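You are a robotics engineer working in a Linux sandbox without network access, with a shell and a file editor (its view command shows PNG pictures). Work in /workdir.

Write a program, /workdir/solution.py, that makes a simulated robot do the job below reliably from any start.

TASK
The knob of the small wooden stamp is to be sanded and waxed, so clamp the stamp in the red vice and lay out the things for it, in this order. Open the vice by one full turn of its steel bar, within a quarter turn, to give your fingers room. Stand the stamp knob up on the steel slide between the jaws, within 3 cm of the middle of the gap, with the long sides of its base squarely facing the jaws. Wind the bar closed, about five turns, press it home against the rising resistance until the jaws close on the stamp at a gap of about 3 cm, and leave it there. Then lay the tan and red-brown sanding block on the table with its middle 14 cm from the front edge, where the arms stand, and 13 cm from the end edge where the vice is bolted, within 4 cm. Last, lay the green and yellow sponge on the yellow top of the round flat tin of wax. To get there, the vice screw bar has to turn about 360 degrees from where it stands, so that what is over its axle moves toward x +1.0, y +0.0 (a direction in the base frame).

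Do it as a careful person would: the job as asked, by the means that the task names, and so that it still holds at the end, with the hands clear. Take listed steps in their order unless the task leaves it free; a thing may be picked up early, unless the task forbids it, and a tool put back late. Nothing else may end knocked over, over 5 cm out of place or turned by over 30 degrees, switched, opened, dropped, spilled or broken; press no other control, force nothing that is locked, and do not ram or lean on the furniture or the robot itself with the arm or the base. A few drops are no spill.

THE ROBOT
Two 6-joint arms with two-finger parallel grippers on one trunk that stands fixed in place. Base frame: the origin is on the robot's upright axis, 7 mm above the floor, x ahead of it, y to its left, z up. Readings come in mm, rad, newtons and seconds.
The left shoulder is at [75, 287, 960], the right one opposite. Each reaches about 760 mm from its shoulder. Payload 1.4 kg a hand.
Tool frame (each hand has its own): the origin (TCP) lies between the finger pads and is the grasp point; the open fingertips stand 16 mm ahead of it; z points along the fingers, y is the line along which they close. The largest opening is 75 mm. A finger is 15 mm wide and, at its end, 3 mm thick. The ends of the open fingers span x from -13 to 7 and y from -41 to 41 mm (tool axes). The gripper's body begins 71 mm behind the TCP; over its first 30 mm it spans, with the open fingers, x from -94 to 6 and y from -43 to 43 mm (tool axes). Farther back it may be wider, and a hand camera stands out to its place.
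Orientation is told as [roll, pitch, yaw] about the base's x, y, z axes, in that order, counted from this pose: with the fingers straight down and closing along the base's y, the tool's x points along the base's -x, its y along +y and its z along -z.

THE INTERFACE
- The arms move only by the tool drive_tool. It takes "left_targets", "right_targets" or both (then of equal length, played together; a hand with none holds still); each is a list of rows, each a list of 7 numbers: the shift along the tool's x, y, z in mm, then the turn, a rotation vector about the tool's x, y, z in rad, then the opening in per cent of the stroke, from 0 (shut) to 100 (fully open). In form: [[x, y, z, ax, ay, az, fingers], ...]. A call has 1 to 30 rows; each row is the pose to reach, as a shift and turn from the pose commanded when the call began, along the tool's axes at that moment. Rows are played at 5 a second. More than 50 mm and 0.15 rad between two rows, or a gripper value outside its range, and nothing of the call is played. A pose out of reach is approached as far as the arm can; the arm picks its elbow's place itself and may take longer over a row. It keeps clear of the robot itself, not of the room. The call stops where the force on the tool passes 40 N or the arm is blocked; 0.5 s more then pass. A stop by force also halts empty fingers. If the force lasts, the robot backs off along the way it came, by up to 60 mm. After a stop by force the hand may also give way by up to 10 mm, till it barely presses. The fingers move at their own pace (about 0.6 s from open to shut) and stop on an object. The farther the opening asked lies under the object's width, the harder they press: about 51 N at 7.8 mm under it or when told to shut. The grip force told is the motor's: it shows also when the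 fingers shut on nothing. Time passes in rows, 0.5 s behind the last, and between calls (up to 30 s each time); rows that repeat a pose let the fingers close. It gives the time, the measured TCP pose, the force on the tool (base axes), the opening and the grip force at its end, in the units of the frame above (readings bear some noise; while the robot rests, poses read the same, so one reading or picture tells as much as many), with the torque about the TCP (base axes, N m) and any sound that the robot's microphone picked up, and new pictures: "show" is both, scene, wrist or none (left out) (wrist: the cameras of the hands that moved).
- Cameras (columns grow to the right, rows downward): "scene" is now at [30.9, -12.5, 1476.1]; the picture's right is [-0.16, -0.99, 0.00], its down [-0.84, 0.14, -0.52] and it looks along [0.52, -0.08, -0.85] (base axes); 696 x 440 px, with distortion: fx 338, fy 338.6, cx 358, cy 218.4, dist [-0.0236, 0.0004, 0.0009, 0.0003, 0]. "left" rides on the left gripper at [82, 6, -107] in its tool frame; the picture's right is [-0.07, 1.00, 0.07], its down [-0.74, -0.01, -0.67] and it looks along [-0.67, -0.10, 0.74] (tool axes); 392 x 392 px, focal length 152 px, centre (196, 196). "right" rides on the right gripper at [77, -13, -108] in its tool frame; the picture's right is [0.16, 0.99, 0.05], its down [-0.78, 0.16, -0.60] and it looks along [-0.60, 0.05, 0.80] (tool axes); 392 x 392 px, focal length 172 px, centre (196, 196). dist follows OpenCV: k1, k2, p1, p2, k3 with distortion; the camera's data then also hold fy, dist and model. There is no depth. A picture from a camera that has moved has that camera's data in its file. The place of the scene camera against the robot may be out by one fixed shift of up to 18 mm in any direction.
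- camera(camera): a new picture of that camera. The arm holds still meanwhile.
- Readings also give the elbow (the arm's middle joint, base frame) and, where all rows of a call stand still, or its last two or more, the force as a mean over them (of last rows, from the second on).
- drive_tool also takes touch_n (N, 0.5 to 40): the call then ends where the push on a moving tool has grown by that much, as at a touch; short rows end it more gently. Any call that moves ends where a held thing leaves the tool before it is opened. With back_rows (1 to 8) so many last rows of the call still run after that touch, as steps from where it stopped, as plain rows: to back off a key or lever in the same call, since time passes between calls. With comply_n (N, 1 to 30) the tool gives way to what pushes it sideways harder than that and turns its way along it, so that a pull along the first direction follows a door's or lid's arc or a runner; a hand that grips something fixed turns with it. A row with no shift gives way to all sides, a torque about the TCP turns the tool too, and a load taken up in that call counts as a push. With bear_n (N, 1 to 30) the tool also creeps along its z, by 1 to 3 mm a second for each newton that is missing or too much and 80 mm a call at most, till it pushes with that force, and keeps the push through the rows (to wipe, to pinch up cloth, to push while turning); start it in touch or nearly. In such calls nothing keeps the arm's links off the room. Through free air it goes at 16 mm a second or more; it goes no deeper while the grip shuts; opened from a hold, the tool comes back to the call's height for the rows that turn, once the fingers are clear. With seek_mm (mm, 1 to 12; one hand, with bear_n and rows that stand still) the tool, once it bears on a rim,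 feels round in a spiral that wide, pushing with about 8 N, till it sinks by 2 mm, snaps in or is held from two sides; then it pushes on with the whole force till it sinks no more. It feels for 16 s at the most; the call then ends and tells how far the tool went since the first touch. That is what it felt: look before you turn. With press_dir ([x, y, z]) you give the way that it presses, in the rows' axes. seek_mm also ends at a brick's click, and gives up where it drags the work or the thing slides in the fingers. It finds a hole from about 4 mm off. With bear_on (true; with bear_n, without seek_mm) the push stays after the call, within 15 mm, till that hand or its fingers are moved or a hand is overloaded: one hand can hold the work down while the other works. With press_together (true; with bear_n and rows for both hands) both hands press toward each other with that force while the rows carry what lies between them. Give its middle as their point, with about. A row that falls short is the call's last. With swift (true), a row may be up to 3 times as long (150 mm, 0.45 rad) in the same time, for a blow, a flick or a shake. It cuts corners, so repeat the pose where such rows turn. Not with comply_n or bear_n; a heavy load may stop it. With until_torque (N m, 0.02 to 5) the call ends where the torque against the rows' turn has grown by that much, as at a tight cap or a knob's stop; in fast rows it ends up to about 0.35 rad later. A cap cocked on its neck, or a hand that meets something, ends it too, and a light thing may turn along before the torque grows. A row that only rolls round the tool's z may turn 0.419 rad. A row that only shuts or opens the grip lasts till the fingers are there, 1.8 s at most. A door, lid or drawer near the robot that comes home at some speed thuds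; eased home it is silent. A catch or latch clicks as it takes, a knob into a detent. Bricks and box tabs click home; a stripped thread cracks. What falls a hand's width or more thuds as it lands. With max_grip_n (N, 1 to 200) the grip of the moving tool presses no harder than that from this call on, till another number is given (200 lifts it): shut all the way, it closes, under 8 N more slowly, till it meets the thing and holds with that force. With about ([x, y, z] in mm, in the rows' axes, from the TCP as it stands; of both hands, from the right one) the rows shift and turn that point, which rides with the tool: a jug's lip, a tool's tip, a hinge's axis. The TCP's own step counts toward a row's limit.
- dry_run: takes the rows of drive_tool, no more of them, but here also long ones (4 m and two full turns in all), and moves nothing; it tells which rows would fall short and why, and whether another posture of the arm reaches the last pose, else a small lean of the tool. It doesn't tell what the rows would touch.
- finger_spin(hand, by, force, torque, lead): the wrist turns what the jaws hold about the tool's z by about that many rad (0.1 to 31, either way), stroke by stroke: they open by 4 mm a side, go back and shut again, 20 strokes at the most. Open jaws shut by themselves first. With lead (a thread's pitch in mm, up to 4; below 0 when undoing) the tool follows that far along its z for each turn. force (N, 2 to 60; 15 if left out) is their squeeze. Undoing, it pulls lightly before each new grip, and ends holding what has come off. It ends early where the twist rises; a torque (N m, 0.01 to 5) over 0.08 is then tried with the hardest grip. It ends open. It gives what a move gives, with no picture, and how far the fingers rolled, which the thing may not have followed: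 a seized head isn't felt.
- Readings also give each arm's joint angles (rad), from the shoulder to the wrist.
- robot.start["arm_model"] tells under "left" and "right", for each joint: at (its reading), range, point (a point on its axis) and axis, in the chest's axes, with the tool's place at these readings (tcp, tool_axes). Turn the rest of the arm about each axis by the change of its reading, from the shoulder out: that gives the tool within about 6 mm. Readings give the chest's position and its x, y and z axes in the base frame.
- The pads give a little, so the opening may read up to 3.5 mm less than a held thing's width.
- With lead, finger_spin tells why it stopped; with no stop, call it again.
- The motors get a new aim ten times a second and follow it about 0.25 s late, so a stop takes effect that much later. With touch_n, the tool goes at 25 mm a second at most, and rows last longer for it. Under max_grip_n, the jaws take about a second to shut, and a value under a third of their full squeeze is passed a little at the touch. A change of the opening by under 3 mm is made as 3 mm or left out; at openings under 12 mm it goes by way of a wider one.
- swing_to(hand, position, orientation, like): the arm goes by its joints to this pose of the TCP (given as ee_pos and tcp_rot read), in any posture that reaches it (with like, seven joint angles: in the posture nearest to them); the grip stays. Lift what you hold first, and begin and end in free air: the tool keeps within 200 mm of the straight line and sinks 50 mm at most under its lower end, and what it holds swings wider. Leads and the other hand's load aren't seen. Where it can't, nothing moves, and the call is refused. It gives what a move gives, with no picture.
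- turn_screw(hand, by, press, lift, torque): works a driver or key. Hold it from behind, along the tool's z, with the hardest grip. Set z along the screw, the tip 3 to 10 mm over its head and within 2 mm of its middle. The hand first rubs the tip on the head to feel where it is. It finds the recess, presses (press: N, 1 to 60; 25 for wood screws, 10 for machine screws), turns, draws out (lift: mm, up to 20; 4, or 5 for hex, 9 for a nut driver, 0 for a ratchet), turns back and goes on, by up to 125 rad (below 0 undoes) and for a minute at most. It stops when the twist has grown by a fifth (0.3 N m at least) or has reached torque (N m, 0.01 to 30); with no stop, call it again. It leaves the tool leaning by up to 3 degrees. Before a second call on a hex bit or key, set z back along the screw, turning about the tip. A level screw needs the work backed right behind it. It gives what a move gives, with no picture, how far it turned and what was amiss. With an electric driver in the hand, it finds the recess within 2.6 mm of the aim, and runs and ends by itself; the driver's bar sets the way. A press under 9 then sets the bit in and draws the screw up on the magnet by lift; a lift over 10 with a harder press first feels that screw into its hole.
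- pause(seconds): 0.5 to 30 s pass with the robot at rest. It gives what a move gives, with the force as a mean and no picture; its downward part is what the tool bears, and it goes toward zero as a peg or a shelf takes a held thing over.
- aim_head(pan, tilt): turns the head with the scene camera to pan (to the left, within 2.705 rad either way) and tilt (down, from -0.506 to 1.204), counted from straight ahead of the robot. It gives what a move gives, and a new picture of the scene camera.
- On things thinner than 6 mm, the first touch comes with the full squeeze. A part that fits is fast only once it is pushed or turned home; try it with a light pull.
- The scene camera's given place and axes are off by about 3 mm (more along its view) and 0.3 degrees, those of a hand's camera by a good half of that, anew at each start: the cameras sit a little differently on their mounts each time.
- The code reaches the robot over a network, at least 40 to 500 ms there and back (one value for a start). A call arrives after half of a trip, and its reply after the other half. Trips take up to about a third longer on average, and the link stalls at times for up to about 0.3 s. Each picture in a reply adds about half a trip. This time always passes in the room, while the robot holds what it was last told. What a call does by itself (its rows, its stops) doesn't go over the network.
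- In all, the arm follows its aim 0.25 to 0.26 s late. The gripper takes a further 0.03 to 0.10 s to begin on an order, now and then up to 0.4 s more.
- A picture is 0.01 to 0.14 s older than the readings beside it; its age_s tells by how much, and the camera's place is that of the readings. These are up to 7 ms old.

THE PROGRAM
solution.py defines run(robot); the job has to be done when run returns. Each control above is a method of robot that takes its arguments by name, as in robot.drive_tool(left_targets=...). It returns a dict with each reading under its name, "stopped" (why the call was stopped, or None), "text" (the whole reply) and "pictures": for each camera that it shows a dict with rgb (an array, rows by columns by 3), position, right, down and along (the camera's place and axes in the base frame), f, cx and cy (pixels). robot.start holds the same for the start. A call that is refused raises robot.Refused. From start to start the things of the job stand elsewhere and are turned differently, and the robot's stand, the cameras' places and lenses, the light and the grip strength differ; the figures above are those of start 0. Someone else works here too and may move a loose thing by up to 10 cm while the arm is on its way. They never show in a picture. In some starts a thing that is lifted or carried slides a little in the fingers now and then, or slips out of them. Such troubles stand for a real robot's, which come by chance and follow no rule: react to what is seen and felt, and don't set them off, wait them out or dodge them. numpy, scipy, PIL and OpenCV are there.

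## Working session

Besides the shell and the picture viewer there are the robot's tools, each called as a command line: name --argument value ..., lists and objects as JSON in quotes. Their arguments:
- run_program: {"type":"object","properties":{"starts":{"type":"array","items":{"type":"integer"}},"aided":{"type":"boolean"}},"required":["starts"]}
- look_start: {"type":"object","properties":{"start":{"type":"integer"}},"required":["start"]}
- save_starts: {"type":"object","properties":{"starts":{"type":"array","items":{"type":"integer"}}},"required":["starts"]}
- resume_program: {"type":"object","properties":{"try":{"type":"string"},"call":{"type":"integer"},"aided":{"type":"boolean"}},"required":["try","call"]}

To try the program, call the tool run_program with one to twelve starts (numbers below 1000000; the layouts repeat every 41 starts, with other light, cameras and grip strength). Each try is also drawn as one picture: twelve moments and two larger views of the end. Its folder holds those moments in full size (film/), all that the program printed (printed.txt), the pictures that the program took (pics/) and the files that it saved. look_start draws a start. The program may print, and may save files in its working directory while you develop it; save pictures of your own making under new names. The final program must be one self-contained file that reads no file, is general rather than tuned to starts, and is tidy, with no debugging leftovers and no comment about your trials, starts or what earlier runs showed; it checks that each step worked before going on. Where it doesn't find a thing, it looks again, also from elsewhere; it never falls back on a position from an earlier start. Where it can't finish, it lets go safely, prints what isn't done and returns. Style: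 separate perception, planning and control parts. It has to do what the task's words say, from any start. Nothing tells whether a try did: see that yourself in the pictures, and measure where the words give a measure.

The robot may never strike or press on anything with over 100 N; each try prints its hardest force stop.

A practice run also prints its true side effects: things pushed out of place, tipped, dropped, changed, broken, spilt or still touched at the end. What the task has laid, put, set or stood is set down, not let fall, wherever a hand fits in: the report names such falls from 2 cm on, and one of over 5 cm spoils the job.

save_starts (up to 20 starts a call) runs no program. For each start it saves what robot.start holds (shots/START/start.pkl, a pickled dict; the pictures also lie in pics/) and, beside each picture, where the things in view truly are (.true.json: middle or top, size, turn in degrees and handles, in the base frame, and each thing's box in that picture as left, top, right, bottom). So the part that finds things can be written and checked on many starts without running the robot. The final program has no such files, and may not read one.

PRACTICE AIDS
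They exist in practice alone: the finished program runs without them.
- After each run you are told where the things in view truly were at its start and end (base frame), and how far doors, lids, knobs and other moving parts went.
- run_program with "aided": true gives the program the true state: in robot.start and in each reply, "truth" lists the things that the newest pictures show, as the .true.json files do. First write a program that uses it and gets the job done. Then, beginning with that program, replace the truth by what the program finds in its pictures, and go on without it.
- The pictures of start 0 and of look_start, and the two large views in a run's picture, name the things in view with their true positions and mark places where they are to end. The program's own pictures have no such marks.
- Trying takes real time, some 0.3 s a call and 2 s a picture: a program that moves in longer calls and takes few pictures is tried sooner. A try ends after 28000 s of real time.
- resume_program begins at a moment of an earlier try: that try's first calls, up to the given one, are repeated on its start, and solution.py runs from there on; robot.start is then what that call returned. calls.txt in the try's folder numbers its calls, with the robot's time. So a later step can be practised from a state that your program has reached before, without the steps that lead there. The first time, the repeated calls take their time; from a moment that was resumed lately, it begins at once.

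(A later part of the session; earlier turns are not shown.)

```bash
cd /workdir && cat dev/src/30_vision.py dev/src/32_vice.py
```

```text
# ======================================================================================
# Perception: cameras and the fitting of shapes to coloured outlines
# ======================================================================================

class View:
    """A picture, its camera's pose and lens, and the robot's parts that may block it."""

    def __init__(self, picture):
        self.rgb = np.asarray(picture["rgb"]).astype(np.float32)
        self.p = np.array(picture["position"], float)
        u, _, vt = np.linalg.svd(np.array([picture[k] for k in ("right", "down", "along")]).T)
        self.R = u @ vt
        self.f = np.array([picture["f"], picture.get("fy", picture["f"])], float)
        self.centre = np.array([picture["cx"], picture["cy"]], float) - 0.5
        self.dist = np.array(picture.get("dist", np.zeros(5)), float)
        self.size = np.array(self.rgb.shape[1::-1])
        self.smooth = cv2.GaussianBlur(self.rgb, (0, 0), 0.7)
        self.blockers = []
        self.scores = {}
        self.hue = self.chroma = self.light = None

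    def balance(self, neutral):
        """Tell each pixel's hue (degrees), chroma and lightness against a neutral colour."""
        r, g, b = np.moveaxis(np.log((self.smooth + 0.05 * neutral) / (1.05 * neutral)), -1, 0)
        self.hue, self.chroma, self.light = np.arctan2(g - b, r - g) / DEG, np.hypot(g - b, r - g), g

    def distort(self, xy):
        if not self.dist.any():
            return xy
        k1, k2, p1, p2, k3 = self.dist
        x, y = xy[..., 0], xy[..., 1]
        r2 = np.minimum(x * x + y * y, 4.0)
        k = 1 + r2 * (k1 + r2 * (k2 + r2 * k3))
        return np.stack([x * k + 2 * p1 * x * y + p2 * (r2 + 2 * x * x),
                         y * k + p1 * (r2 + 2 * y * y) + 2 * p2 * x * y], -1)

    def project(self, points):
        c = (np.asarray(points, float) - self.p) @ self.R
        return self.distort(c[..., :2] / np.maximum(c[..., 2:], 5.0)) * self.f + self.centre

    def rays(self, pixels):
        target = (np.asarray(pixels, float) - self.centre) / self.f
        xy = target.copy()
        for _ in range(5):
            xy += target - self.distort(xy)
        d = np.concatenate([xy, np.ones_like(xy[..., :1])], -1) @ self.R.T
        return d / norm(d, axis=-1, keepdims=True)

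    def at_height(self, pixels, z):
        d = self.rays(pixels)
        return self.p + d * (z - self.p[2]) / np.minimum(d[..., 2:], -1e-3)

    def frames(self, points, border=5):
        px = self.project(points)
        ahead = (points - self.p) @ self.R[:, 2] > 10
        return ahead & (px > border).all(-1) & (px < self.size - 1 - border).all(-1)

    def score(self, colour):
        """How well each pixel matches a colour, from 0 to 1."""
        if colour not in self.scores:
            self.scores[colour] = colour(self).astype(np.float32)
        return self.scores[colour]

    def sees(self, points, blockers=()):
        """Which of a grid of points lie in the picture and behind nothing."""
        cover = silhouette(self, [*self.blockers, *blockers])
        return self.frames(points) & (sample(cover, self.project(points)) == 0)


def ramp(x, low, high):
    return np.clip((x - low) / (high - low), 0, 1)


def sample(image, pixels):
    px = np.asarray(pixels, np.float32)
    return cv2.remap(image, px[..., 0], px[..., 1], cv2.INTER_LINEAR,
                     borderMode=cv2.BORDER_REPLICATE)


def first_hit(origin, rays, parts):
    """For each ray, the index of the convex part that it meets first, or -1."""
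    nearest, which = np.full(len(rays), np.inf), np.full(len(rays), -1)
    for i, part in enumerate(parts):
        planes = np.unique(np.round(ConvexHull(part).equations, 7), axis=0)
        slope, height = rays @ planes[:, :3].T, planes[:, :3] @ origin + planes[:, 3]
        t = -height / np.where(np.abs(slope) < 1e-12, 1e-12, slope)
        enter = np.where(slope < 0, t, 0).max(1)
        leave = np.where(slope >= 0, t, np.inf).min(1)
        hit = (enter < leave) & (enter < nearest)
        nearest[hit], which[hit] = enter[hit], i
    return which


def silhouette(view, parts):
    mask = np.zeros(view.rgb.shape[:2], np.uint8)
    for part in parts:
        if ((part - view.p) @ view.R[:, 2]).max() > 5:
            px = np.clip(view.project(part), -2000, 2000) * 8
            cv2.fillConvexPoly(mask, cv2.convexHull(px.astype(np.int32)), 1, shift=3)
    return mask


def grown(mask, by):
    return cv2.dilate(mask, cv2.getStructuringElement(cv2.MORPH_ELLIPSE, (2 * by + 1,) * 2))


def outline(view, parts, coloured, blockers):
    """Points where the first `coloured` parts border on anything else in a view.

    Returns them as weights on the parts' corners, with their outward picture normals.
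    """
    corners = np.vstack(parts)
    px = view.project(corners)
    weights, normals, start = [], [], 0
    for part in parts:
        own = px[start:start + len(part)].astype(np.float32)
        hull = start + cv2.convexHull(own, returnPoints=False).ravel()
        start += len(part)
        for a, b in zip(hull, np.roll(hull, -1)):
            dx, dy = px[b] - px[a]
            length = math.hypot(dx, dy)
            n = min(int(length / 2.5 + 0.7), 50)
            for t in (np.arange(n) + 0.5) / max(n, 1):
                weights.append(np.zeros(len(corners)))
                weights[-1][[a, b]] = 1 - t, t
                normals.append([dy / length, -dx / length])
    weights, normals = np.reshape(weights, (-1, len(corners))), np.reshape(normals, (-1, 2))
    points = weights @ corners
    probes = view.project(points) + np.array([-1.5, -0.05, 0.05, 1.5])[:, None, None] * normals
    hits = first_hit(view.p, view.rays(probes.reshape(-1, 2)), [*parts, *blockers])
    deep, inner, outer, beyond = ((hits >= 0) & (hits < coloured)).reshape(4, -1)
    keep = (deep == inner) & (outer == beyond) & (inner != outer) & view.frames(points)
    return weights[keep], (normals * np.where(inner, 1, -1)[:, None])[keep]


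def find_edges(view, colour, pixels, normals, reach):
    """Where the colour ends along each normal, and whether it does so clearly."""
    steps = np.arange(-reach - 2, reach + 2.01, 0.5)
    line = sample(view.score(colour), pixels[:, None] + steps[:, None] * normals[:, None])
    total = np.cumsum(np.pad(line, ((0, 0), (1, 0))), 1)
    i = np.arange(4, len(steps) - 4)
    fall = (total[:, i] - total[:, i - 4] - total[:, i + 5] + total[:, i + 1]) / 4
    best = np.argmax(fall * (1 - 0.4 * (steps[i] / reach) ** 2), 1)
    at = steps[i][best]
    for _ in range(2):
        across = (at[:, None] + np.linspace(-2, 2, 21))[..., None] * normals[:, None]
        rgb = sample(view.rgb, pixels[:, None] + across)
        rgb -= rgb[:, -3:].mean(1, keepdims=True)
        step = rgb[:, :3].mean(1, keepdims=True)
        inside = np.clip((rgb * step).sum(2) / ((step * step).sum(2) + 1e-6), 0, 1)
        at = at + np.clip((inside.mean(1) - 0.5) * 4.2, -0.8, 0.8)
    return pixels + at[:, None] * normals, fall[np.arange(len(best)), best] > 0.3


@dataclass
class Fit:
    x: np.ndarray
    covariance: np.ndarray = None
    matched: int = 0        # outline points that lie on an edge of the colour
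    quality: float = 0.0    # their share of the visible outline


def fit_shape(view, shape, coloured, colour, start, spread, reaches, blockers=(), bleed=1e-3):
    """Adjust the parameters of `shape(x)` until its outline follows the colour's edges.

    `spread` tells how far each may be from its start, and `bleed` by how many pixels
    the colour may reach over the outline all round.
    """
    start, spread = np.r_[start, 0.0], np.r_[spread, bleed]
    x = start
    for reach in reaches:
        parts = shape(x[:-1])
        weights, normals = outline(view, parts, coloured, [*view.blockers, *blockers])
        if len(weights) < 8:
            return Fit(x[:-1])
        pixels = view.project(weights @ np.vstack(parts))
        edges, clear = find_edges(view, colour, pixels, normals, reach)

        def misfit(y):
            off = view.project(weights @ np.vstack(shape(y[:-1]))) - edges
            return (off * normals).sum(1)[clear] + y[-1]

        for _ in range(4):
            off = misfit(x)
            J = np.stack([(misfit(x + d) - off) * 1e3 for d in np.diag(spread) * 1e-3], 1)
            trust = 1 / (1 + (off / (reach / 3)) ** 2)
            normal = J.T * trust @ J + np.eye(len(x))
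            x = x - spread * np.linalg.solve(normal, J.T @ (trust * off) + (x - start) / spread)
    matched = int((np.abs(misfit(x)) < 1.0).sum())
    covariance = np.linalg.inv(normal) * np.outer(spread, spread)
    return Fit(x[:-1], covariance[:-1, :-1], matched, matched / len(weights))


def best_shift(view, parts, colour, reach):
    """The picture shift that best lays the parts over the colour, and the overlap's worth."""
    mask = silhouette(view, parts)
    x, y, w, h = cv2.boundingRect(mask)
    if w == 0:
        return np.zeros(2), 0.0
    gain = (view.score(colour) - 0.4) * (1 - silhouette(view, view.blockers))
    window = np.pad(gain, reach)[y:y + h + 2 * reach, x:x + w + 2 * reach]
    worth = cv2.matchTemplate(window, mask[y:y + h, x:x + w].astype(np.float32), cv2.TM_CCORR)
    _, best, _, place = cv2.minMaxLoc(worth)
    return np.array(place, float) - reach, best
# ======================================================================================
# Perception: the vice, and the calibration of cameras and arms against it
# ======================================================================================

def vice_red(view):
    r, g, b = np.moveaxis(view.smooth, -1, 0)
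    return ramp((r - g - np.abs(g - b)) / (r + 12), 0.2, 0.45)


def bench_height(scale):
    """A first guess only: the whole workplace, heights included, has the vice's scale."""
    return 786.0 * scale - 7.0


def find_vice(view):
    """Search a picture of the head camera for the vice; None if it isn't there."""
    red = cv2.morphologyEx((view.score(vice_red) > 0.7).astype(np.uint8), cv2.MORPH_OPEN,
                           np.ones((3, 3), np.uint8))
    _, _, stats, centres = cv2.connectedComponentsWithStats(red)
    areas = stats[1:, cv2.CC_STAT_AREA]
    best, best_quality = None, 0.6
    for blob in [i + 1 for i in np.argsort(-areas)[:4] if areas[i] > 200]:
        guesses = []
        for yaw, scale in itertools.product(np.arange(-90, 91, 10) * DEG, (0.93, 0.98, 1.03, 1.07)):
            vice = Vice(np.zeros(3), yaw, scale)
            body = vice.world([0, 55, 50])
            vice.origin = view.at_height(centres[blob], bench_height(scale) + body[2]) - body
            shift, worth = best_shift(view, vice.parts()[:Vice.RED_PARTS], vice_red, 14)
            vice.origin = view.at_height(view.project(vice.origin) + shift, vice.table_z)
            guesses.append((worth, vice))
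        guess = max(guesses, key=lambda g: g[0])[1]

        def placed(x):
            return Vice(np.array([x[0], x[1], bench_height(x[3])]), *x[2:])

        fit = fit_shape(view, lambda x: placed(x).parts()[:-1], Vice.RED_PARTS, vice_red,
                        [*guess.origin[:2], guess.yaw, guess.scale, guess.gap],
                        [30, 30, 0.3, 0.05, 20], (7, 5, 3, 2))
        if fit.quality > best_quality and fit.matched > 60:
            best, best_quality = placed(fit.x), fit.quality
        if best_quality > 0.8:
            break
    return best


@dataclass
class Sighting:
    """The vice's pose in a camera's own frame, in nominal lengths."""

    place: np.ndarray
    axes: np.ndarray
    covariance: np.ndarray
    gap: float
    gap_error: float
    quality: float

    PIVOT = np.array([0.0, 0.0, 60.0])

    def camera(self, vice):
        """The pose that this gives the camera in the base frame."""
        R = vice.axes @ self.axes.T
        return vice.world(self.PIVOT) - R @ self.place * vice.scale, R


def sight_vice(view, vice, rough=False, gap_spread=3.0, blockers=()):
    """Fit the vice freely to one view; `rough` says that the view's pose may be far off."""
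    pivot = vice.world(Sighting.PIVOT)
    start = np.array([0, 0, 0, 0, 0, 0, vice.gap], float)
    if rough:
        shift, _ = best_shift(view, vice.parts()[:Vice.RED_PARTS], vice_red, 40)
        px = view.project(pivot)
        turn = np.cross(view.rays(px), view.rays(px + shift))
        start[:6] = *(np.cross(turn, pivot - view.p) @ view.R), *(turn @ view.R)

    def shape(x):
        turn, place = rot(view.R @ x[3:6]), pivot + view.R @ x[:3]
        return [place + (part - pivot) @ turn.T for part in replace(vice, gap=x[6]).parts()[:-1]]

    spread = [15] * 3 + [0.08] * 3 if rough else [4] * 3 + [0.02] * 3
    fit = fit_shape(view, shape, Vice.RED_PARTS, vice_red, start, spread + [gap_spread],
                    (12, 9, 6, 4, 3, 2) if rough else (6, 4, 2), [vice.parts()[-1], *blockers])
    if fit.quality < 0.55 or fit.matched < 40:
        return None
    place = ((pivot - view.p) @ view.R + fit.x[:3]) / vice.scale
    return Sighting(place, rot(fit.x[3:6]) @ view.R.T @ vice.axes, fit.covariance[:6, :6],
                    fit.x[6], math.sqrt(fit.covariance[6, 6]), fit.quality)


def find_bar(views, vice):
    """The bar's angle (it repeats every half turn) and how clearly it stands out."""
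    angles = np.arange(-90, 90, 2) * DEG
    radii = np.r_[-78:-20:4, 22:80:4] * vice.scale
    spokes = np.array([vice.spoke(a) for a in angles])[:, None]
    points = vice.hub + radii[:, None] * spokes
    evidence, counted = np.zeros(len(angles)), np.full(len(angles), 10.0)
    for view in views:
        sight = points - view.p
        side = np.cross(sight, spokes)
        side /= norm(side, axis=-1, keepdims=True)
        px = view.project(points)
        half = view.project(points + 4.0 * side) - px
        width = norm(half, axis=-1, keepdims=True) + 1e-6
        rgb = np.log(cv2.GaussianBlur(view.rgb, (0, 0), 0.6) + 15)
        inner, outer = half * np.maximum(1 - 1.2 / width, 0), half * (1 + 1.8 / width)
        sides = [norm(sample(rgb, px + s * inner) - sample(rgb, px + s * outer), axis=-1)
                 for s in (-1, 1)]
        behind = vice.local(view.p)[1] > vice.local(vice.hub)[1]
        parts = vice.parts()[:-1]
        cover = silhouette(view, view.blockers + (parts if behind else parts[-1:]))
        seen = view.frames(points) & (sample(cover, px) == 0)
        evidence += (np.minimum(np.minimum(*sides), 0.6) * seen).sum(1)
        counted += seen.sum(1)
    evidence /= counted
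    best = np.argmax(evidence)
    others = np.abs(wrap(angles - angles[best], math.pi)) > 20 * DEG
    return angles[best], evidence[best] / (evidence[others].max() + 1e-6)


class Calibration:
    """Joint estimate of the vice's pose, the head camera's error and the arms' errors."""

    HEAD_SPREAD = [5.0] * 3 + [0.004] * 3
    ARM_SPREAD = [0.025, 0.035, 0.06, 0.06, 0.05, 0.05] + [2.0, 2.0, 4.0] + [1.5] * 3 + [0.003] * 3

    def __init__(self, arms):
        self.arms = arms
        self.spread = np.array([40, 40, 40, 0.1, 0.05] + self.HEAD_SPREAD + 2 * self.ARM_SPREAD)
        self.x = np.zeros(len(self.spread))
        self.records = []

    def errors(self, camera):
        return self.x[{"scene": slice(5, 11), "left": slice(11, 26), "right": slice(26, 41)}[camera]]

    def mounting(self, camera, reply):
        """The camera's pose as it is read: for a hand's camera, in the tool frame."""
        view = View(reply["pictures"][camera])
        if camera == "scene":
            return None, view.p, view.R
        p, R = read_pose(reply, camera)
        return self.arms[camera].angles(reply), (view.p - p) @ R, R.T @ view.R

    def camera_pose(self, camera, q, place, axes):
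        error = self.errors(camera)[-6:]
        p, R = (np.zeros(3), np.eye(3)) if camera == "scene" else self.arms[camera].pose(q)
        return p + R @ (place + error[:3]), R @ axes @ rot(error[3:])

    def view(self, camera, reply):
        """The reply's picture, placed where its camera truly is."""
        view = View(reply["pictures"][camera])
        q, place, axes = self.mounting(camera, reply)
        view.p, view.R = self.camera_pose(camera, q, place, axes)
        if camera != "scene":
            view.blockers = hand_parts(*self.arms[camera].pose(q), reply[camera + "_gripper_width"])
            return view
        for side, arm in self.arms.items():
            joints, R = arm.links(arm.angles(reply))
            view.blockers += hand_parts(joints[-1], R, reply[side + "_gripper_width"])
            view.blockers += [rod(a - 40 * unit(b - a), b + 40 * unit(b - a), 42)
                              for a, b in zip(joints[:3], joints[1:4])]
            view.blockers += [joints[-1] + box((0, 103), (-22, 22), (-130, -90)) @ R.T]
        view.blockers = [DECK] + [part for part in view.blockers if view.frames(part, -150).any()]
        return view

    def add(self, camera, reply, sighting, vice):
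        """Take in one more sighting, and move `vice` and the arms' models to suit them all."""
        lever = np.vstack([np.cross(np.eye(3), sighting.place).T, np.eye(3)])
        wobble = 0.001 if camera == "scene" else 0.004
        covariance = sighting.covariance + np.diag([1, 1, 1, 0, 0, 0]) + wobble ** 2 * lever @ lever.T
        whiten = np.linalg.inv(np.linalg.cholesky(covariance))
        self.records.append((camera, self.mounting(camera, reply), sighting, whiten))
        before = np.array([*vice.origin, vice.yaw, vice.scale])

        def misfit(scaled):
            self.x = scaled * self.spread
            pose = before + self.x[:5]
            vice.origin, vice.yaw, vice.scale = pose[:3], pose[3], pose[4]
            for side, arm in self.arms.items():
                arm.offset, arm.shift = self.errors(side)[:6], self.errors(side)[6:9]
            pivot, axes = vice.world(Sighting.PIVOT), vice.axes
            off = [scaled, [(vice.table_z - bench_height(vice.scale)) / 8.0]]
            for name, mounting, seen, weight in self.records:
                p, R = self.camera_pose(name, *mounting)
                turn = R.T @ axes @ seen.axes.T
                off.append(weight @ np.r_[(pivot - p) @ R / vice.scale - seen.place,
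                                          (turn - turn.T)[[2, 0, 1], [1, 2, 0]] / 2])
            return np.concatenate(off)

        self.x[:5] = 0
        misfit(least_squares(misfit, self.x / self.spread, loss="soft_l1", f_scale=2.0,
                             max_nfev=25).x)


def read_pose(reply, side):
    """The tool's pose as the motors tell it."""
    R = Rotation.from_euler("xyz", reply[side + "_tcp_rot"]).as_matrix() @ FINGERS_DOWN
    return np.array(reply[side + "_ee_pos"], float), R
```

```bash
cd /workdir && cat dev/src/34_find.py dev/src/36_senses.py dev/src/50_space.py dev/src/52_crank.py
```

```text
# ======================================================================================
# Perception: the table and the loose things on it
# ======================================================================================

def tinted(view, low, high, chroma=0.36):
    """Pixels that stand out from the table's colour, with a hue in this range."""
    return (ramp(view.chroma, chroma / 2, chroma) * ramp(view.hue, low - 10, low)
            * ramp(-view.hue, -high - 10, -high))


def wood(view):
    return tinted(view, 38, 66)


def sandpaper(view):
    return tinted(view, 5, 30) * ramp(-view.chroma, -1.05, -0.8)


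def cork_or_paper(view):
    return np.minimum(wood(view) + sandpaper(view), 1)


def green(view):
    return tinted(view, 112, 148)


def green_or_foam(view):
    return tinted(view, 66, 148)


def wax_lid(view):
    return tinted(view, 54, 104, 0.24) * ramp(view.light, -0.7, -0.3)


def bare_table(view):
    return ramp(-view.chroma, -0.36, -0.24) * ramp(view.light, -0.9, -0.5)


COLOURS = {Stamp: wood, Block: cork_or_paper, Sponge: green_or_foam, Scourer: green, Tin: wax_lid}
COLOURED_PARTS = {Stamp: 3, Block: 1, Sponge: 1, Scourer: 1, Tin: 1}


def table_grid(vice, us, vs):
    return vice.world(np.stack(np.broadcast_arrays(us[:, None], vs, 0), -1))


def table_colour(view, vice, solids):
    """The table's colour in a view, and at how many places it was seen."""
    points = table_grid(vice, np.arange(-330, 100, 12), np.arange(10, 450, 12))
    seen = view.sees(points, solids)
    colours = sample(view.smooth, view.project(points))[seen]
    return (np.median(colours, 0) + 1 if seen.any() else np.ones(3)), seen.sum()


def find_table_corner(view, vice):
    """Where the table's front edge (u) and end edge (v) lie in the vice's frame."""
    def edge(points, places):
        seen = view.sees(points, vice.parts())
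        px = view.project(points)
        top = sample(view.score(bare_table), px) * np.exp(sample(np.float32(view.light), px))
        both = seen[4:] & seen[:-4]
        rise = ((top[4:] - top[:-4]) * both).sum(1) / (both.sum(1) + 4)
        return places[2 + np.argmax(rise)] if rise.max() > 0.25 else None

    us, vs = np.arange(-520, -200, 2.0), np.arange(-60, 40, 2.0)
    front = edge(table_grid(vice, us, np.arange(15, 450, 8)), us)
    if front is None:
        return None
    end = edge(table_grid(vice, np.arange(front + 15, -100, 6), vs).swapaxes(0, 1), vs)
    return None if end is None else np.array([front, end])


class Matcher:
    """Tells how well a thing's silhouette is filled with its colour, and not ringed by it."""

    RING = 3

    def __init__(self, view, colour, unknown):
        self.view, self.known = view, (1 - unknown).astype(np.float32)
        self.colour = view.score(colour) * self.known

    def match(self, thing, reach=0):
        """The best worth, from 0 to 1, within `reach` pixels, and the shift that gives it."""
        mask = silhouette(self.view, thing.parts()[:COLOURED_PARTS[type(thing)]])
        x, y, w, h = cv2.boundingRect(mask)
        if w == 0:
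            return 0.0, np.zeros(2)
        inside = np.pad(mask[y:y + h, x:x + w], self.RING)
        pad = self.RING + reach
        crop = np.float32([[1, 0, pad - x], [0, 1, pad - y]])
        colour, known = [cv2.warpAffine(image, crop, (w + 2 * pad, h + 2 * pad))
                         for image in (self.colour, self.known)]

        def share(area):
            hit, seen = [cv2.matchTemplate(image, np.float32(area), cv2.TM_CCORR)
                         for image in (colour, known)]
            return hit / (0.85 * seen + 0.15 * area.sum())

        worth = share(inside) - share(grown(inside, self.RING) - inside)
        _, best, _, place = cv2.minMaxLoc(worth)
        return best, np.array(place, float) - reach

    def slide(self, thing, reach):
        """The thing, slid at its height to where it matches best, and the worth there."""
        worth, shift = self.match(thing, reach)
        middle = self.view.at_height(self.view.project(thing.middle) + shift, thing.middle[2])
        return worth, replace(thing, p=thing.p + middle - thing.middle)


def fit_thing(view, thing, blockers, shift, turn, size=0.0, frame=None, reaches=(5, 3, 2, 2)):
    """Refine a thing's pose and size, each as far as its spread allows.

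    Shift and turn are told in `frame`, a point and axes, or else at the thing's middle.
    """
    pivot, axes = frame or (thing.middle, np.eye(3))

    def changed(x):
        R = rot(axes @ x[3:6])
        return replace(thing, p=pivot + R @ (thing.p - pivot) + axes @ x[:3], R=R @ thing.R,
                       size=thing.size * (1 + x[6:]))

    kind = type(thing)
    fit = fit_shape(view, lambda x: changed(x).parts(), COLOURED_PARTS[kind], COLOURS[kind],
                    np.zeros(9), np.r_[shift, turn, size, size, size] + 1e-4, reaches, blockers,
                    bleed=0.4)
    return changed(fit.x), fit


def search(view, thing, floor, zone, blockers, unknown):
    """Search a zone of a picture for a thing that rests at some height, on any of its faces.

    Returns it as found, or None.
    """
    kind = type(thing)
    matcher = Matcher(view, COLOURS[kind], unknown)
    mark = view.score({Block: sandpaper}.get(kind, COLOURS[kind])) * matcher.known * zone
    blobs = cv2.GaussianBlur(mark, (0, 0), 5) - 0.8 * cv2.GaussianBlur(mark, (0, 0), 25)
    peaks = np.argwhere((blobs == cv2.dilate(blobs, np.ones((21, 21)))) & (blobs > 0.12))
    guesses = []
    for row, column in sorted(peaks, key=lambda peak: -blobs[tuple(peak)])[:10]:
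        spot = np.r_[view.at_height([column, row], floor + thing.size[2] / 2)[:2], floor]
        for doubt, posture in [(0, np.eye(3))] + [(0.08, turn) for turn in kind.TOPPLED]:
            yaws = np.arange(0, 360 if doubt else 180, 15) * DEG
            tried = [matcher.slide(thing.resting(spot, rot(UP * a) @ posture), 16) for a in yaws]
            worth, guess = max(tried, key=lambda t: t[0])
            guesses.append((worth - doubt, doubt, guess))
    best, best_worth = None, 0.55
    for _, doubt, guess in sorted(guesses, key=lambda g: -g[0])[:4]:
        found, fit = fit_thing(view, guess, blockers, (10, 10, 0), (0, 0, 0.3), kind.SIZE_SPREAD)
        worth = (matcher.match(found)[0] + fit.quality) / 2 - doubt
        if worth > best_worth and fit.matched > 15:
            best, best_worth = found, worth
    return best


def find_clutter(view, work, known):
    """Boxes over all else that lies near the work: low over small things, high over large."""
    cell = 12.0
    us = np.arange(work.corner[0] + 2 * cell, 330, cell)
    vs = np.arange(work.corner[1] + 2 * cell, 720, cell)
    points = table_grid(work.vice, us, vs)
    rest, dark = 1 - grown(silhouette(view, known), 5), view.light < -0.7
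    strange = cv2.morphologyEx(rest * (view.chroma > np.where(dark, 0.18, 0.3)), cv2.MORPH_OPEN,
                               np.ones((4, 4), np.uint8))
    strange |= grown(strange, 9) * dark * rest
    taken = view.sees(points) & (sample(strange, view.project(points)) > 0)
    _, labels, stats, _ = cv2.connectedComponentsWithStats(np.uint8(taken))
    boxes = []
    for u, row in zip(us, labels):
        for first, last in np.flatnonzero(np.diff(np.r_[0, row > 0, 0])).reshape(-1, 2):
            large = stats[row[first], cv2.CC_STAT_AREA] * cell ** 2 > 25000
            boxes.append([(u - cell / 2, u + cell / 2),
                          (vs[first] - cell / 2, vs[last - 1] + cell / 2),
                          (0, 150 if large else 40)])
    return boxes
class Senses:
    """Takes pictures, and enters what they show in the workplace's record."""

    def __init__(self, link, arms, work):
        self.link, self.work = link, work
        self.calibration = Calibration(arms)
        self.eye = np.array(link.reply["pictures"]["scene"]["position"])
        self.neutral = {}

    def look(self, camera):
        return self.develop(camera, self.link.call("camera", camera=camera))

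    def look_toward(self, point):
        d = point - self.eye
        tilt = min(1.2, math.atan2(-d[2], norm(d[:2])))
        return self.develop("scene", self.link.call("aim_head", pan=heading_of(d), tilt=tilt))

    def develop(self, camera, reply):
        view = self.calibration.view(camera, reply)
        if self.work.vice:
            colour, count = table_colour(view, self.work.vice, self.solids())
            if count > 250 or camera not in self.neutral:
                self.neutral[camera] = colour
            view.balance(self.neutral[camera])
        return view

    def solids(self, but=None):
        """The parts of the vice and of all known things but one."""
        return self.work.vice.parts() + [part for kind, thing in self.work.things.items()
                                         if not isinstance(but, kind) for part in thing.parts()]

    def unknown(self, view, thing):
        """The pixels that tell nothing about a thing: other things, and the brown floor."""
        u, v = self.work.corner
        points = self.work.vice.local(view.at_height(
            np.moveaxis(np.indices(view.size[::-1])[::-1], 0, -1), self.work.vice.table_z))
        floor = ((points[..., 0] < u) | (points[..., 1] < v + 3)) & (view.light < -0.3)
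        return silhouette(view, view.blockers + self.solids(thing)) | floor

    def calibrate(self, camera, view):
        """Take the vice in the newest picture as a measure of the camera's place."""
        sighting = sight_vice(view, self.work.vice, rough=camera != "scene")
        if sighting:
            self.calibration.add(camera, self.link.reply, sighting, self.work.vice)
        return sighting

    def find(self, view, kind):
        """Search the table for a thing; None if it isn't to be seen."""
        vice, (u, v) = self.work.vice, self.work.corner
        thing = kind(np.zeros(3), np.eye(3), np.array(kind.NOMINAL) * vice.scale)
        zone = silhouette(view, [vice.world(box((u, 230), (v, 620), (0, 30)))])
        return search(view, thing, vice.table_z, zone, self.solids(thing),
                      self.unknown(view, thing))

    def confirm(self, view, thing, rise=0.0, tilt=0.0):
        """Refit a thing about where it is expected; None if it isn't there.

        `rise` and `tilt` tell how far it may be from its height and from its stance.
        """
        matcher = Matcher(view, COLOURS[type(thing)], self.unknown(view, thing))
        best, best_worth = None, 0.5
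        for guess in (thing, matcher.slide(thing, 10)[1]):
            found, fit = fit_thing(view, guess, self.solids(thing), (6, 6, rise), (tilt, tilt, 0.2),
                                   thing.SIZE_SPREAD / 2, reaches=(6, 4, 3, 2))
            worth = (matcher.match(found)[0] + fit.quality) / 2
            if worth > best_worth and fit.matched > 15:
                best, best_worth = found, worth
        return best

    def see_held(self, view, thing, tool):
        """Refit a thing between the fingers, where it can mainly slide and swing."""
        spin = 0.15 if isinstance(thing, Stamp) else 0.04
        found, fit = fit_thing(view, thing, self.solids(thing), (5, 0.7, 5), (0.05, 0.25, spin),
                               frame=tool, reaches=(12, 8, 5, 3, 2))
        return found if fit.quality > 0.4 and fit.matched > 15 else None
# ======================================================================================
# Planning: free space and ways through it
# ======================================================================================

def hand_balls(opening):
    """Balls (x, y, z, radius) that cover the hand and its camera, in the tool frame."""
    half = opening / 2
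    finger = np.array([(x, half + y, z, r) for x, y, z, r in [
        (5, 1.5, 14, 2), (-9, 1.5, 14, 2), (3, 4, 0, 4), (-21, 3, 0, 3),
        (0, 7, -20, 7), (-18, 7, -20, 7), (-38, 4, -20, 5), (-3, 10, -35, 10),
        (-6, 14, -55, 14), (-38, 14, -55, 14), (-70, 14, -58, 14)]])
    body = [(x, y, -80, 13) for x in (-6, -44, -82) for y in (-38, 0, 38)]
    body += [(-44, 0, -115, 32), (-44, 0, -165, 40), (-95, 0, -165, 35), (25, 0, -112, 7),
             (50, 0, -112, 7), (*HAND_CAMERA, 22)]
    return np.vstack([finger, finger * [1, -1, 1, 1], body])


class Space:
    """The obstacles, as upright boxes."""

    def __init__(self, boxes=()):
        self.boxes = np.reshape(boxes, (-1, 7))     # middle, half sizes, yaw

    def __add__(self, other):
        return Space(np.vstack([self.boxes, other.boxes]))

    @staticmethod
    def at_vice(vice, spans):
        """Boxes given by their spans along the vice's own axes."""
        return Space([[*vice.world(np.mean(s, 1)), *(np.ptp(s, 1) / 2 * vice.scale), vice.yaw]
                      for s in spans])

    def distances(self, points):
        d = points[:, None] - self.boxes[:, :3]
        c, s = np.cos(self.boxes[:, 6]), np.sin(self.boxes[:, 6])
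        d = np.stack([c * d[..., 0] + s * d[..., 1], c * d[..., 1] - s * d[..., 0], d[..., 2]], -1)
        d = np.abs(d) - self.boxes[:, 3:6]
        return (norm(np.maximum(d, 0), axis=2) + np.minimum(d.max(2), 0)).min(1, initial=1e3)

    def hand_room(self, p, R, balls):
        return (self.distances(p + balls[:, :3] @ R.T) - balls[:, 3]).min()

    def arm_room(self, arm, q, balls):
        joints, R = arm.links(q)
        links = np.array([(joints[1] + joints[2]) / 2, joints[2]])
        return min(self.hand_room(joints[-1], R, balls), self.distances(links).min() - 42)


ROBOT_DECK = Space([*DECK.mean(0), *np.ptp(DECK, axis=0) / 2, 0])


def vice_space(vice):
    """The vice, with all that its bar can sweep."""
    g = -vice.gap
    return Space.at_vice(vice, [
        [(-85, 85), (-7, 122), (0, 18)], [(-38, 38), (11, 117), (0, 76)],
        [(-38, 38), (11, 48), (0, 124)], [(-71, 71), (0, 26), (98, 124)],
        [(-71, 71), (g - 26, g), (98, 124)], [(-36, 36), (g - 56, g - 8), (29, 124)],
        [(-22, 22), (g - 8, 11), (27, 60)], [(-85, 85), (g - 86, g - 66), (-39, 131)]])


def obstacles(work, without=None):
    """All that the hands have to keep off, but for one kind of thing."""
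    if work.corner is None:
        return ROBOT_DECK
    table = [(work.corner[0], 1000), (work.corner[1], 2000), (-60, 0)]
    things = [thing for kind, thing in work.things.items() if kind is not without]
    return (ROBOT_DECK + vice_space(work.vice) + Space.at_vice(work.vice, [table, *work.clutter])
            + Space([thing.bounds(part) for thing in things for part in thing.parts()]))


def shifted(arm, q, shift):
    """A posture with the tool shifted, and drawn in or leaned as far as reach demands."""
    p, R = arm.pose(q)
    out = level(q[0])
    for back, lean in sorted(itertools.product((0, 8, 20, 50, 90, -40), (0, 0.15, 0.3, 0.6)),
                             key=lambda c: abs(c[0]) + 200 * c[1]):
        found = arm.reach(p + shift - back * out, rot(np.cross(out, UP) * lean) @ R, 4, 0.03)
        if found is not None:
            return found
    return q


def plan_route(arm, start, goal, space, balls):
    """Postures to pass through, joint-wise straight, to get to a goal without touching."""
    def room(a, b):
        n = int(np.abs(b - a).max() / 0.04) + 2
        return min(space.arm_room(arm, q, balls) for q in np.linspace(a, b, n))

    ends = min(space.arm_room(arm, q, balls) for q in (start, goal))
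    wanted = min(25.0, ends - 3.0)
    heights = sorted(itertools.product((0, 50, 110, 190), repeat=2), key=sum)
    best, best_room = None, -np.inf
    for tucked, (first, last) in itertools.product((False, True), heights):
        route = [shifted(arm, start, first * UP)] if first else []
        if tucked:
            route += [np.array([q[0], 0.0, 1.4, 1.1, 0.0, 0.0]) for q in (start, goal)]
        route += [shifted(arm, goal, last * UP), goal] if last else [goal]
        least = min(room(a, b) for a, b in zip([start] + route, route))
        if least >= wanted:
            return route
        if least > best_room:
            best, best_room = route, least
    if best_room < min(5.0, ends - 8.0):
        raise Failure(f"the {arm.side} arm has no clear way")
    return best


def rest_posture(arm, work_heading):
    """Out of the head camera's view of the work, and clear of the other arm."""
    away = 1.2 + max(0.0, arm.sign * work_heading)
    return np.array([arm.sign * min(away, 2.3), 0.15, 1.3, 1.3, 0.0, 0.0])


def viewing_posture(arm, target, bearing, dip, distance, turn, roll):
    """The posture in which the hand's camera sees a point from one side, or None."""
    R = tool_axes(bearing + turn, math.pi / 2 - dip - 8 * DEG, roll)
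    sight = level(bearing) * math.cos(dip) - UP * math.sin(dip)
    q = arm.reach(target - distance * sight - R @ HAND_CAMERA, R, 20, 0.25)
    return q if q is not None and q[2] < 2.5 and -0.35 < sight @ R[:, 0] < 0.05 else None


def plan_vice_views(arm, vice, space, count):
    """Postures, as unlike as can be, from which the hand's camera sees the whole vice."""
    target, balls = vice.world([0, 0, 60]), hand_balls(0)
    found = [viewing_posture(arm, target, *way) for way in itertools.product(
        vice.yaw + np.arange(-70, 71, 20) * DEG, (25 * DEG, 42 * DEG, 60 * DEG), (210, 270, 340),
        (-20 * DEG, 0, 20 * DEG), (-0.7, 0, 0.7))]
    found = [q for q in found if q is not None and space.arm_room(arm, q, balls) > 55]
    if not found:
        raise Failure(f"the {arm.side} hand can't get a view of the vice")
    spots = np.array(found) * [3, 2, 2, 1, 1.5, 0.7]
    chosen = [np.argmin(norm(spots - spots.mean(0), axis=1))]
    while len(chosen) < min(count, len(found)):
        chosen.append(np.argmax(norm(spots[:, None] - spots[chosen], axis=2).min(1)))
    return [found[i] for i in chosen]


def plan_gap_views(arms, vice, space):
    """Up to three (arm, posture) for looking in between the jaws, the flattest view first."""
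    target, balls = vice.world([0, -vice.gap / 2, 95]), hand_balls(0)
    ways = itertools.product(np.array([4, -6, 12]) * DEG, (180, 220, 280), (0, -0.35, 0.35), arms)
    ways = sorted(ways, key=lambda w: 4 * abs(w[0] - 4 * DEG) + w[1] / 100 + abs(w[2]))
    views = []
    for dip in np.array([16, 28, 40, 55]) * DEG:
        for bearing, distance, turn, arm in ways:
            q = viewing_posture(arm, target, vice.yaw + bearing, dip, distance, turn, 0)
            if q is not None and space.arm_room(arm, q, balls) > 28:
                views.append((arm, q))
                break
    return views[:3]


def plan_table_views(arm, work, space):
    """Postures from which the hand's camera looks over parts of the table."""
    found = []
    for target in (work.spot(300, 330), work.spot(150, 130)):
        heading = heading_of(target - arm.mount)
        R = tool_axes(heading, 15 * DEG)
        for back in (120, 200, 280, 40):
            q = arm.reach(target + 290 * UP - back * level(heading) - R @ HAND_CAMERA, R)
            if q is not None and space.arm_room(arm, q, hand_balls(STROKE)) > 40:
                found.append(q)
                break
    return found
# ======================================================================================
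# Planning: pushing the bar round with the shut fingers
# ======================================================================================

class Crank:
    """Fingertip poses about the vice's screw, told by angle, radius and depth.

    The depth is how far the fingertips reach past the middle of the bar. The hand
    lies on its side, so that the fingers' steep backs do the pushing. It works in
    strokes of up to half a turn, on the half of the circle that faces the robot.
    """

    TIP = np.array([-3.0, 0.0, 16.0])
    RADIUS, DEPTH, CLEAR = 56.0, 16.0, -34.0
    STEEPEST = 58 * DEG     # between the fingers and the bar's plane
    FARTHEST = 106 * DEG    # from the front, either way
    RUN_UP, TRAIL = 36 * DEG, 12 * DEG      # behind the bar, at a stroke's start and end

    def __init__(self, arm, vice):
        self.arm, self.vice = arm, vice

    def posture(self, angle, depth):
        """The posture that points as nearly along the screw as the arm's range allows."""
        vice, arm, balls = self.vice, self.arm, hand_balls(0)
        crossing = vice.hub + vice.spoke(angle) * self.RADIUS * vice.scale

        def solve(slant, lean, deep):
            R = tool_axes(vice.yaw + slant, lean, math.pi / 2)
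            return arm.solve(crossing + vice.axes[:, 1] * deep - R @ self.TIP, R)

        def strain(x):
            off = [(x - [self.STEEPEST, 84 * DEG]) / (12 * DEG)]
            for deep in (self.DEPTH, self.CLEAR):
                q, spare = solve(*x, deep)
                excess = np.r_[(14 - spare) / 2, (abs(q[4]) - 60 * DEG) / (10 * DEG),
                               (arm.LOW + 0.25 - q) / 0.05, (q - arm.HIGH + 0.25) / 0.05,
                               (q[2] - 2.4) / 0.15, (40 - ROBOT_DECK.arm_room(arm, q, balls)) / 7]
                off.append(np.maximum(excess, 0))
            return np.concatenate(off)

        start = min(itertools.product(np.arange(14, 58, 6) * DEG, (70 * DEG, 82 * DEG)),
                    key=lambda x: norm(strain(np.array(x))))
        bounds = [12 * DEG, 45 * DEG], [self.STEEPEST, 90 * DEG]
        q, spare = solve(*least_squares(strain, start, bounds=bounds, xtol=1e-4).x, depth)
        if spare < 3:
            raise Failure("the bar is out of the arm's reach")
        return q

    def place(self, q):
        """Angle, radius and depth of the fingertips in a posture."""
        p, R = self.arm.pose(q)
        u, depth, w = (p + R @ self.TIP - self.vice.hub) @ self.vice.axes
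        return math.atan2(w, -u), math.hypot(u, w) / self.vice.scale, depth

    def stroke(self, sense, turn):
        """For the next stroke: the angle of the end to push, and the fingers' first and last.

        No stroke is just half a turn long, as the bar would then look as if it hadn't moved.
        """
        spoke = wrap(self.vice.bar - sense * 5 * DEG, math.pi) + sense * 5 * DEG
        turn = min(turn, self.FARTHEST + self.TRAIL - sense * spoke)
        if abs(turn - math.pi) < 15 * DEG:
            turn = math.pi - 15 * DEG
        angles = spoke + sense * np.array([-self.RUN_UP, turn - self.TRAIL])
        return spoke, *np.clip(angles, -self.FARTHEST, self.FARTHEST)
```

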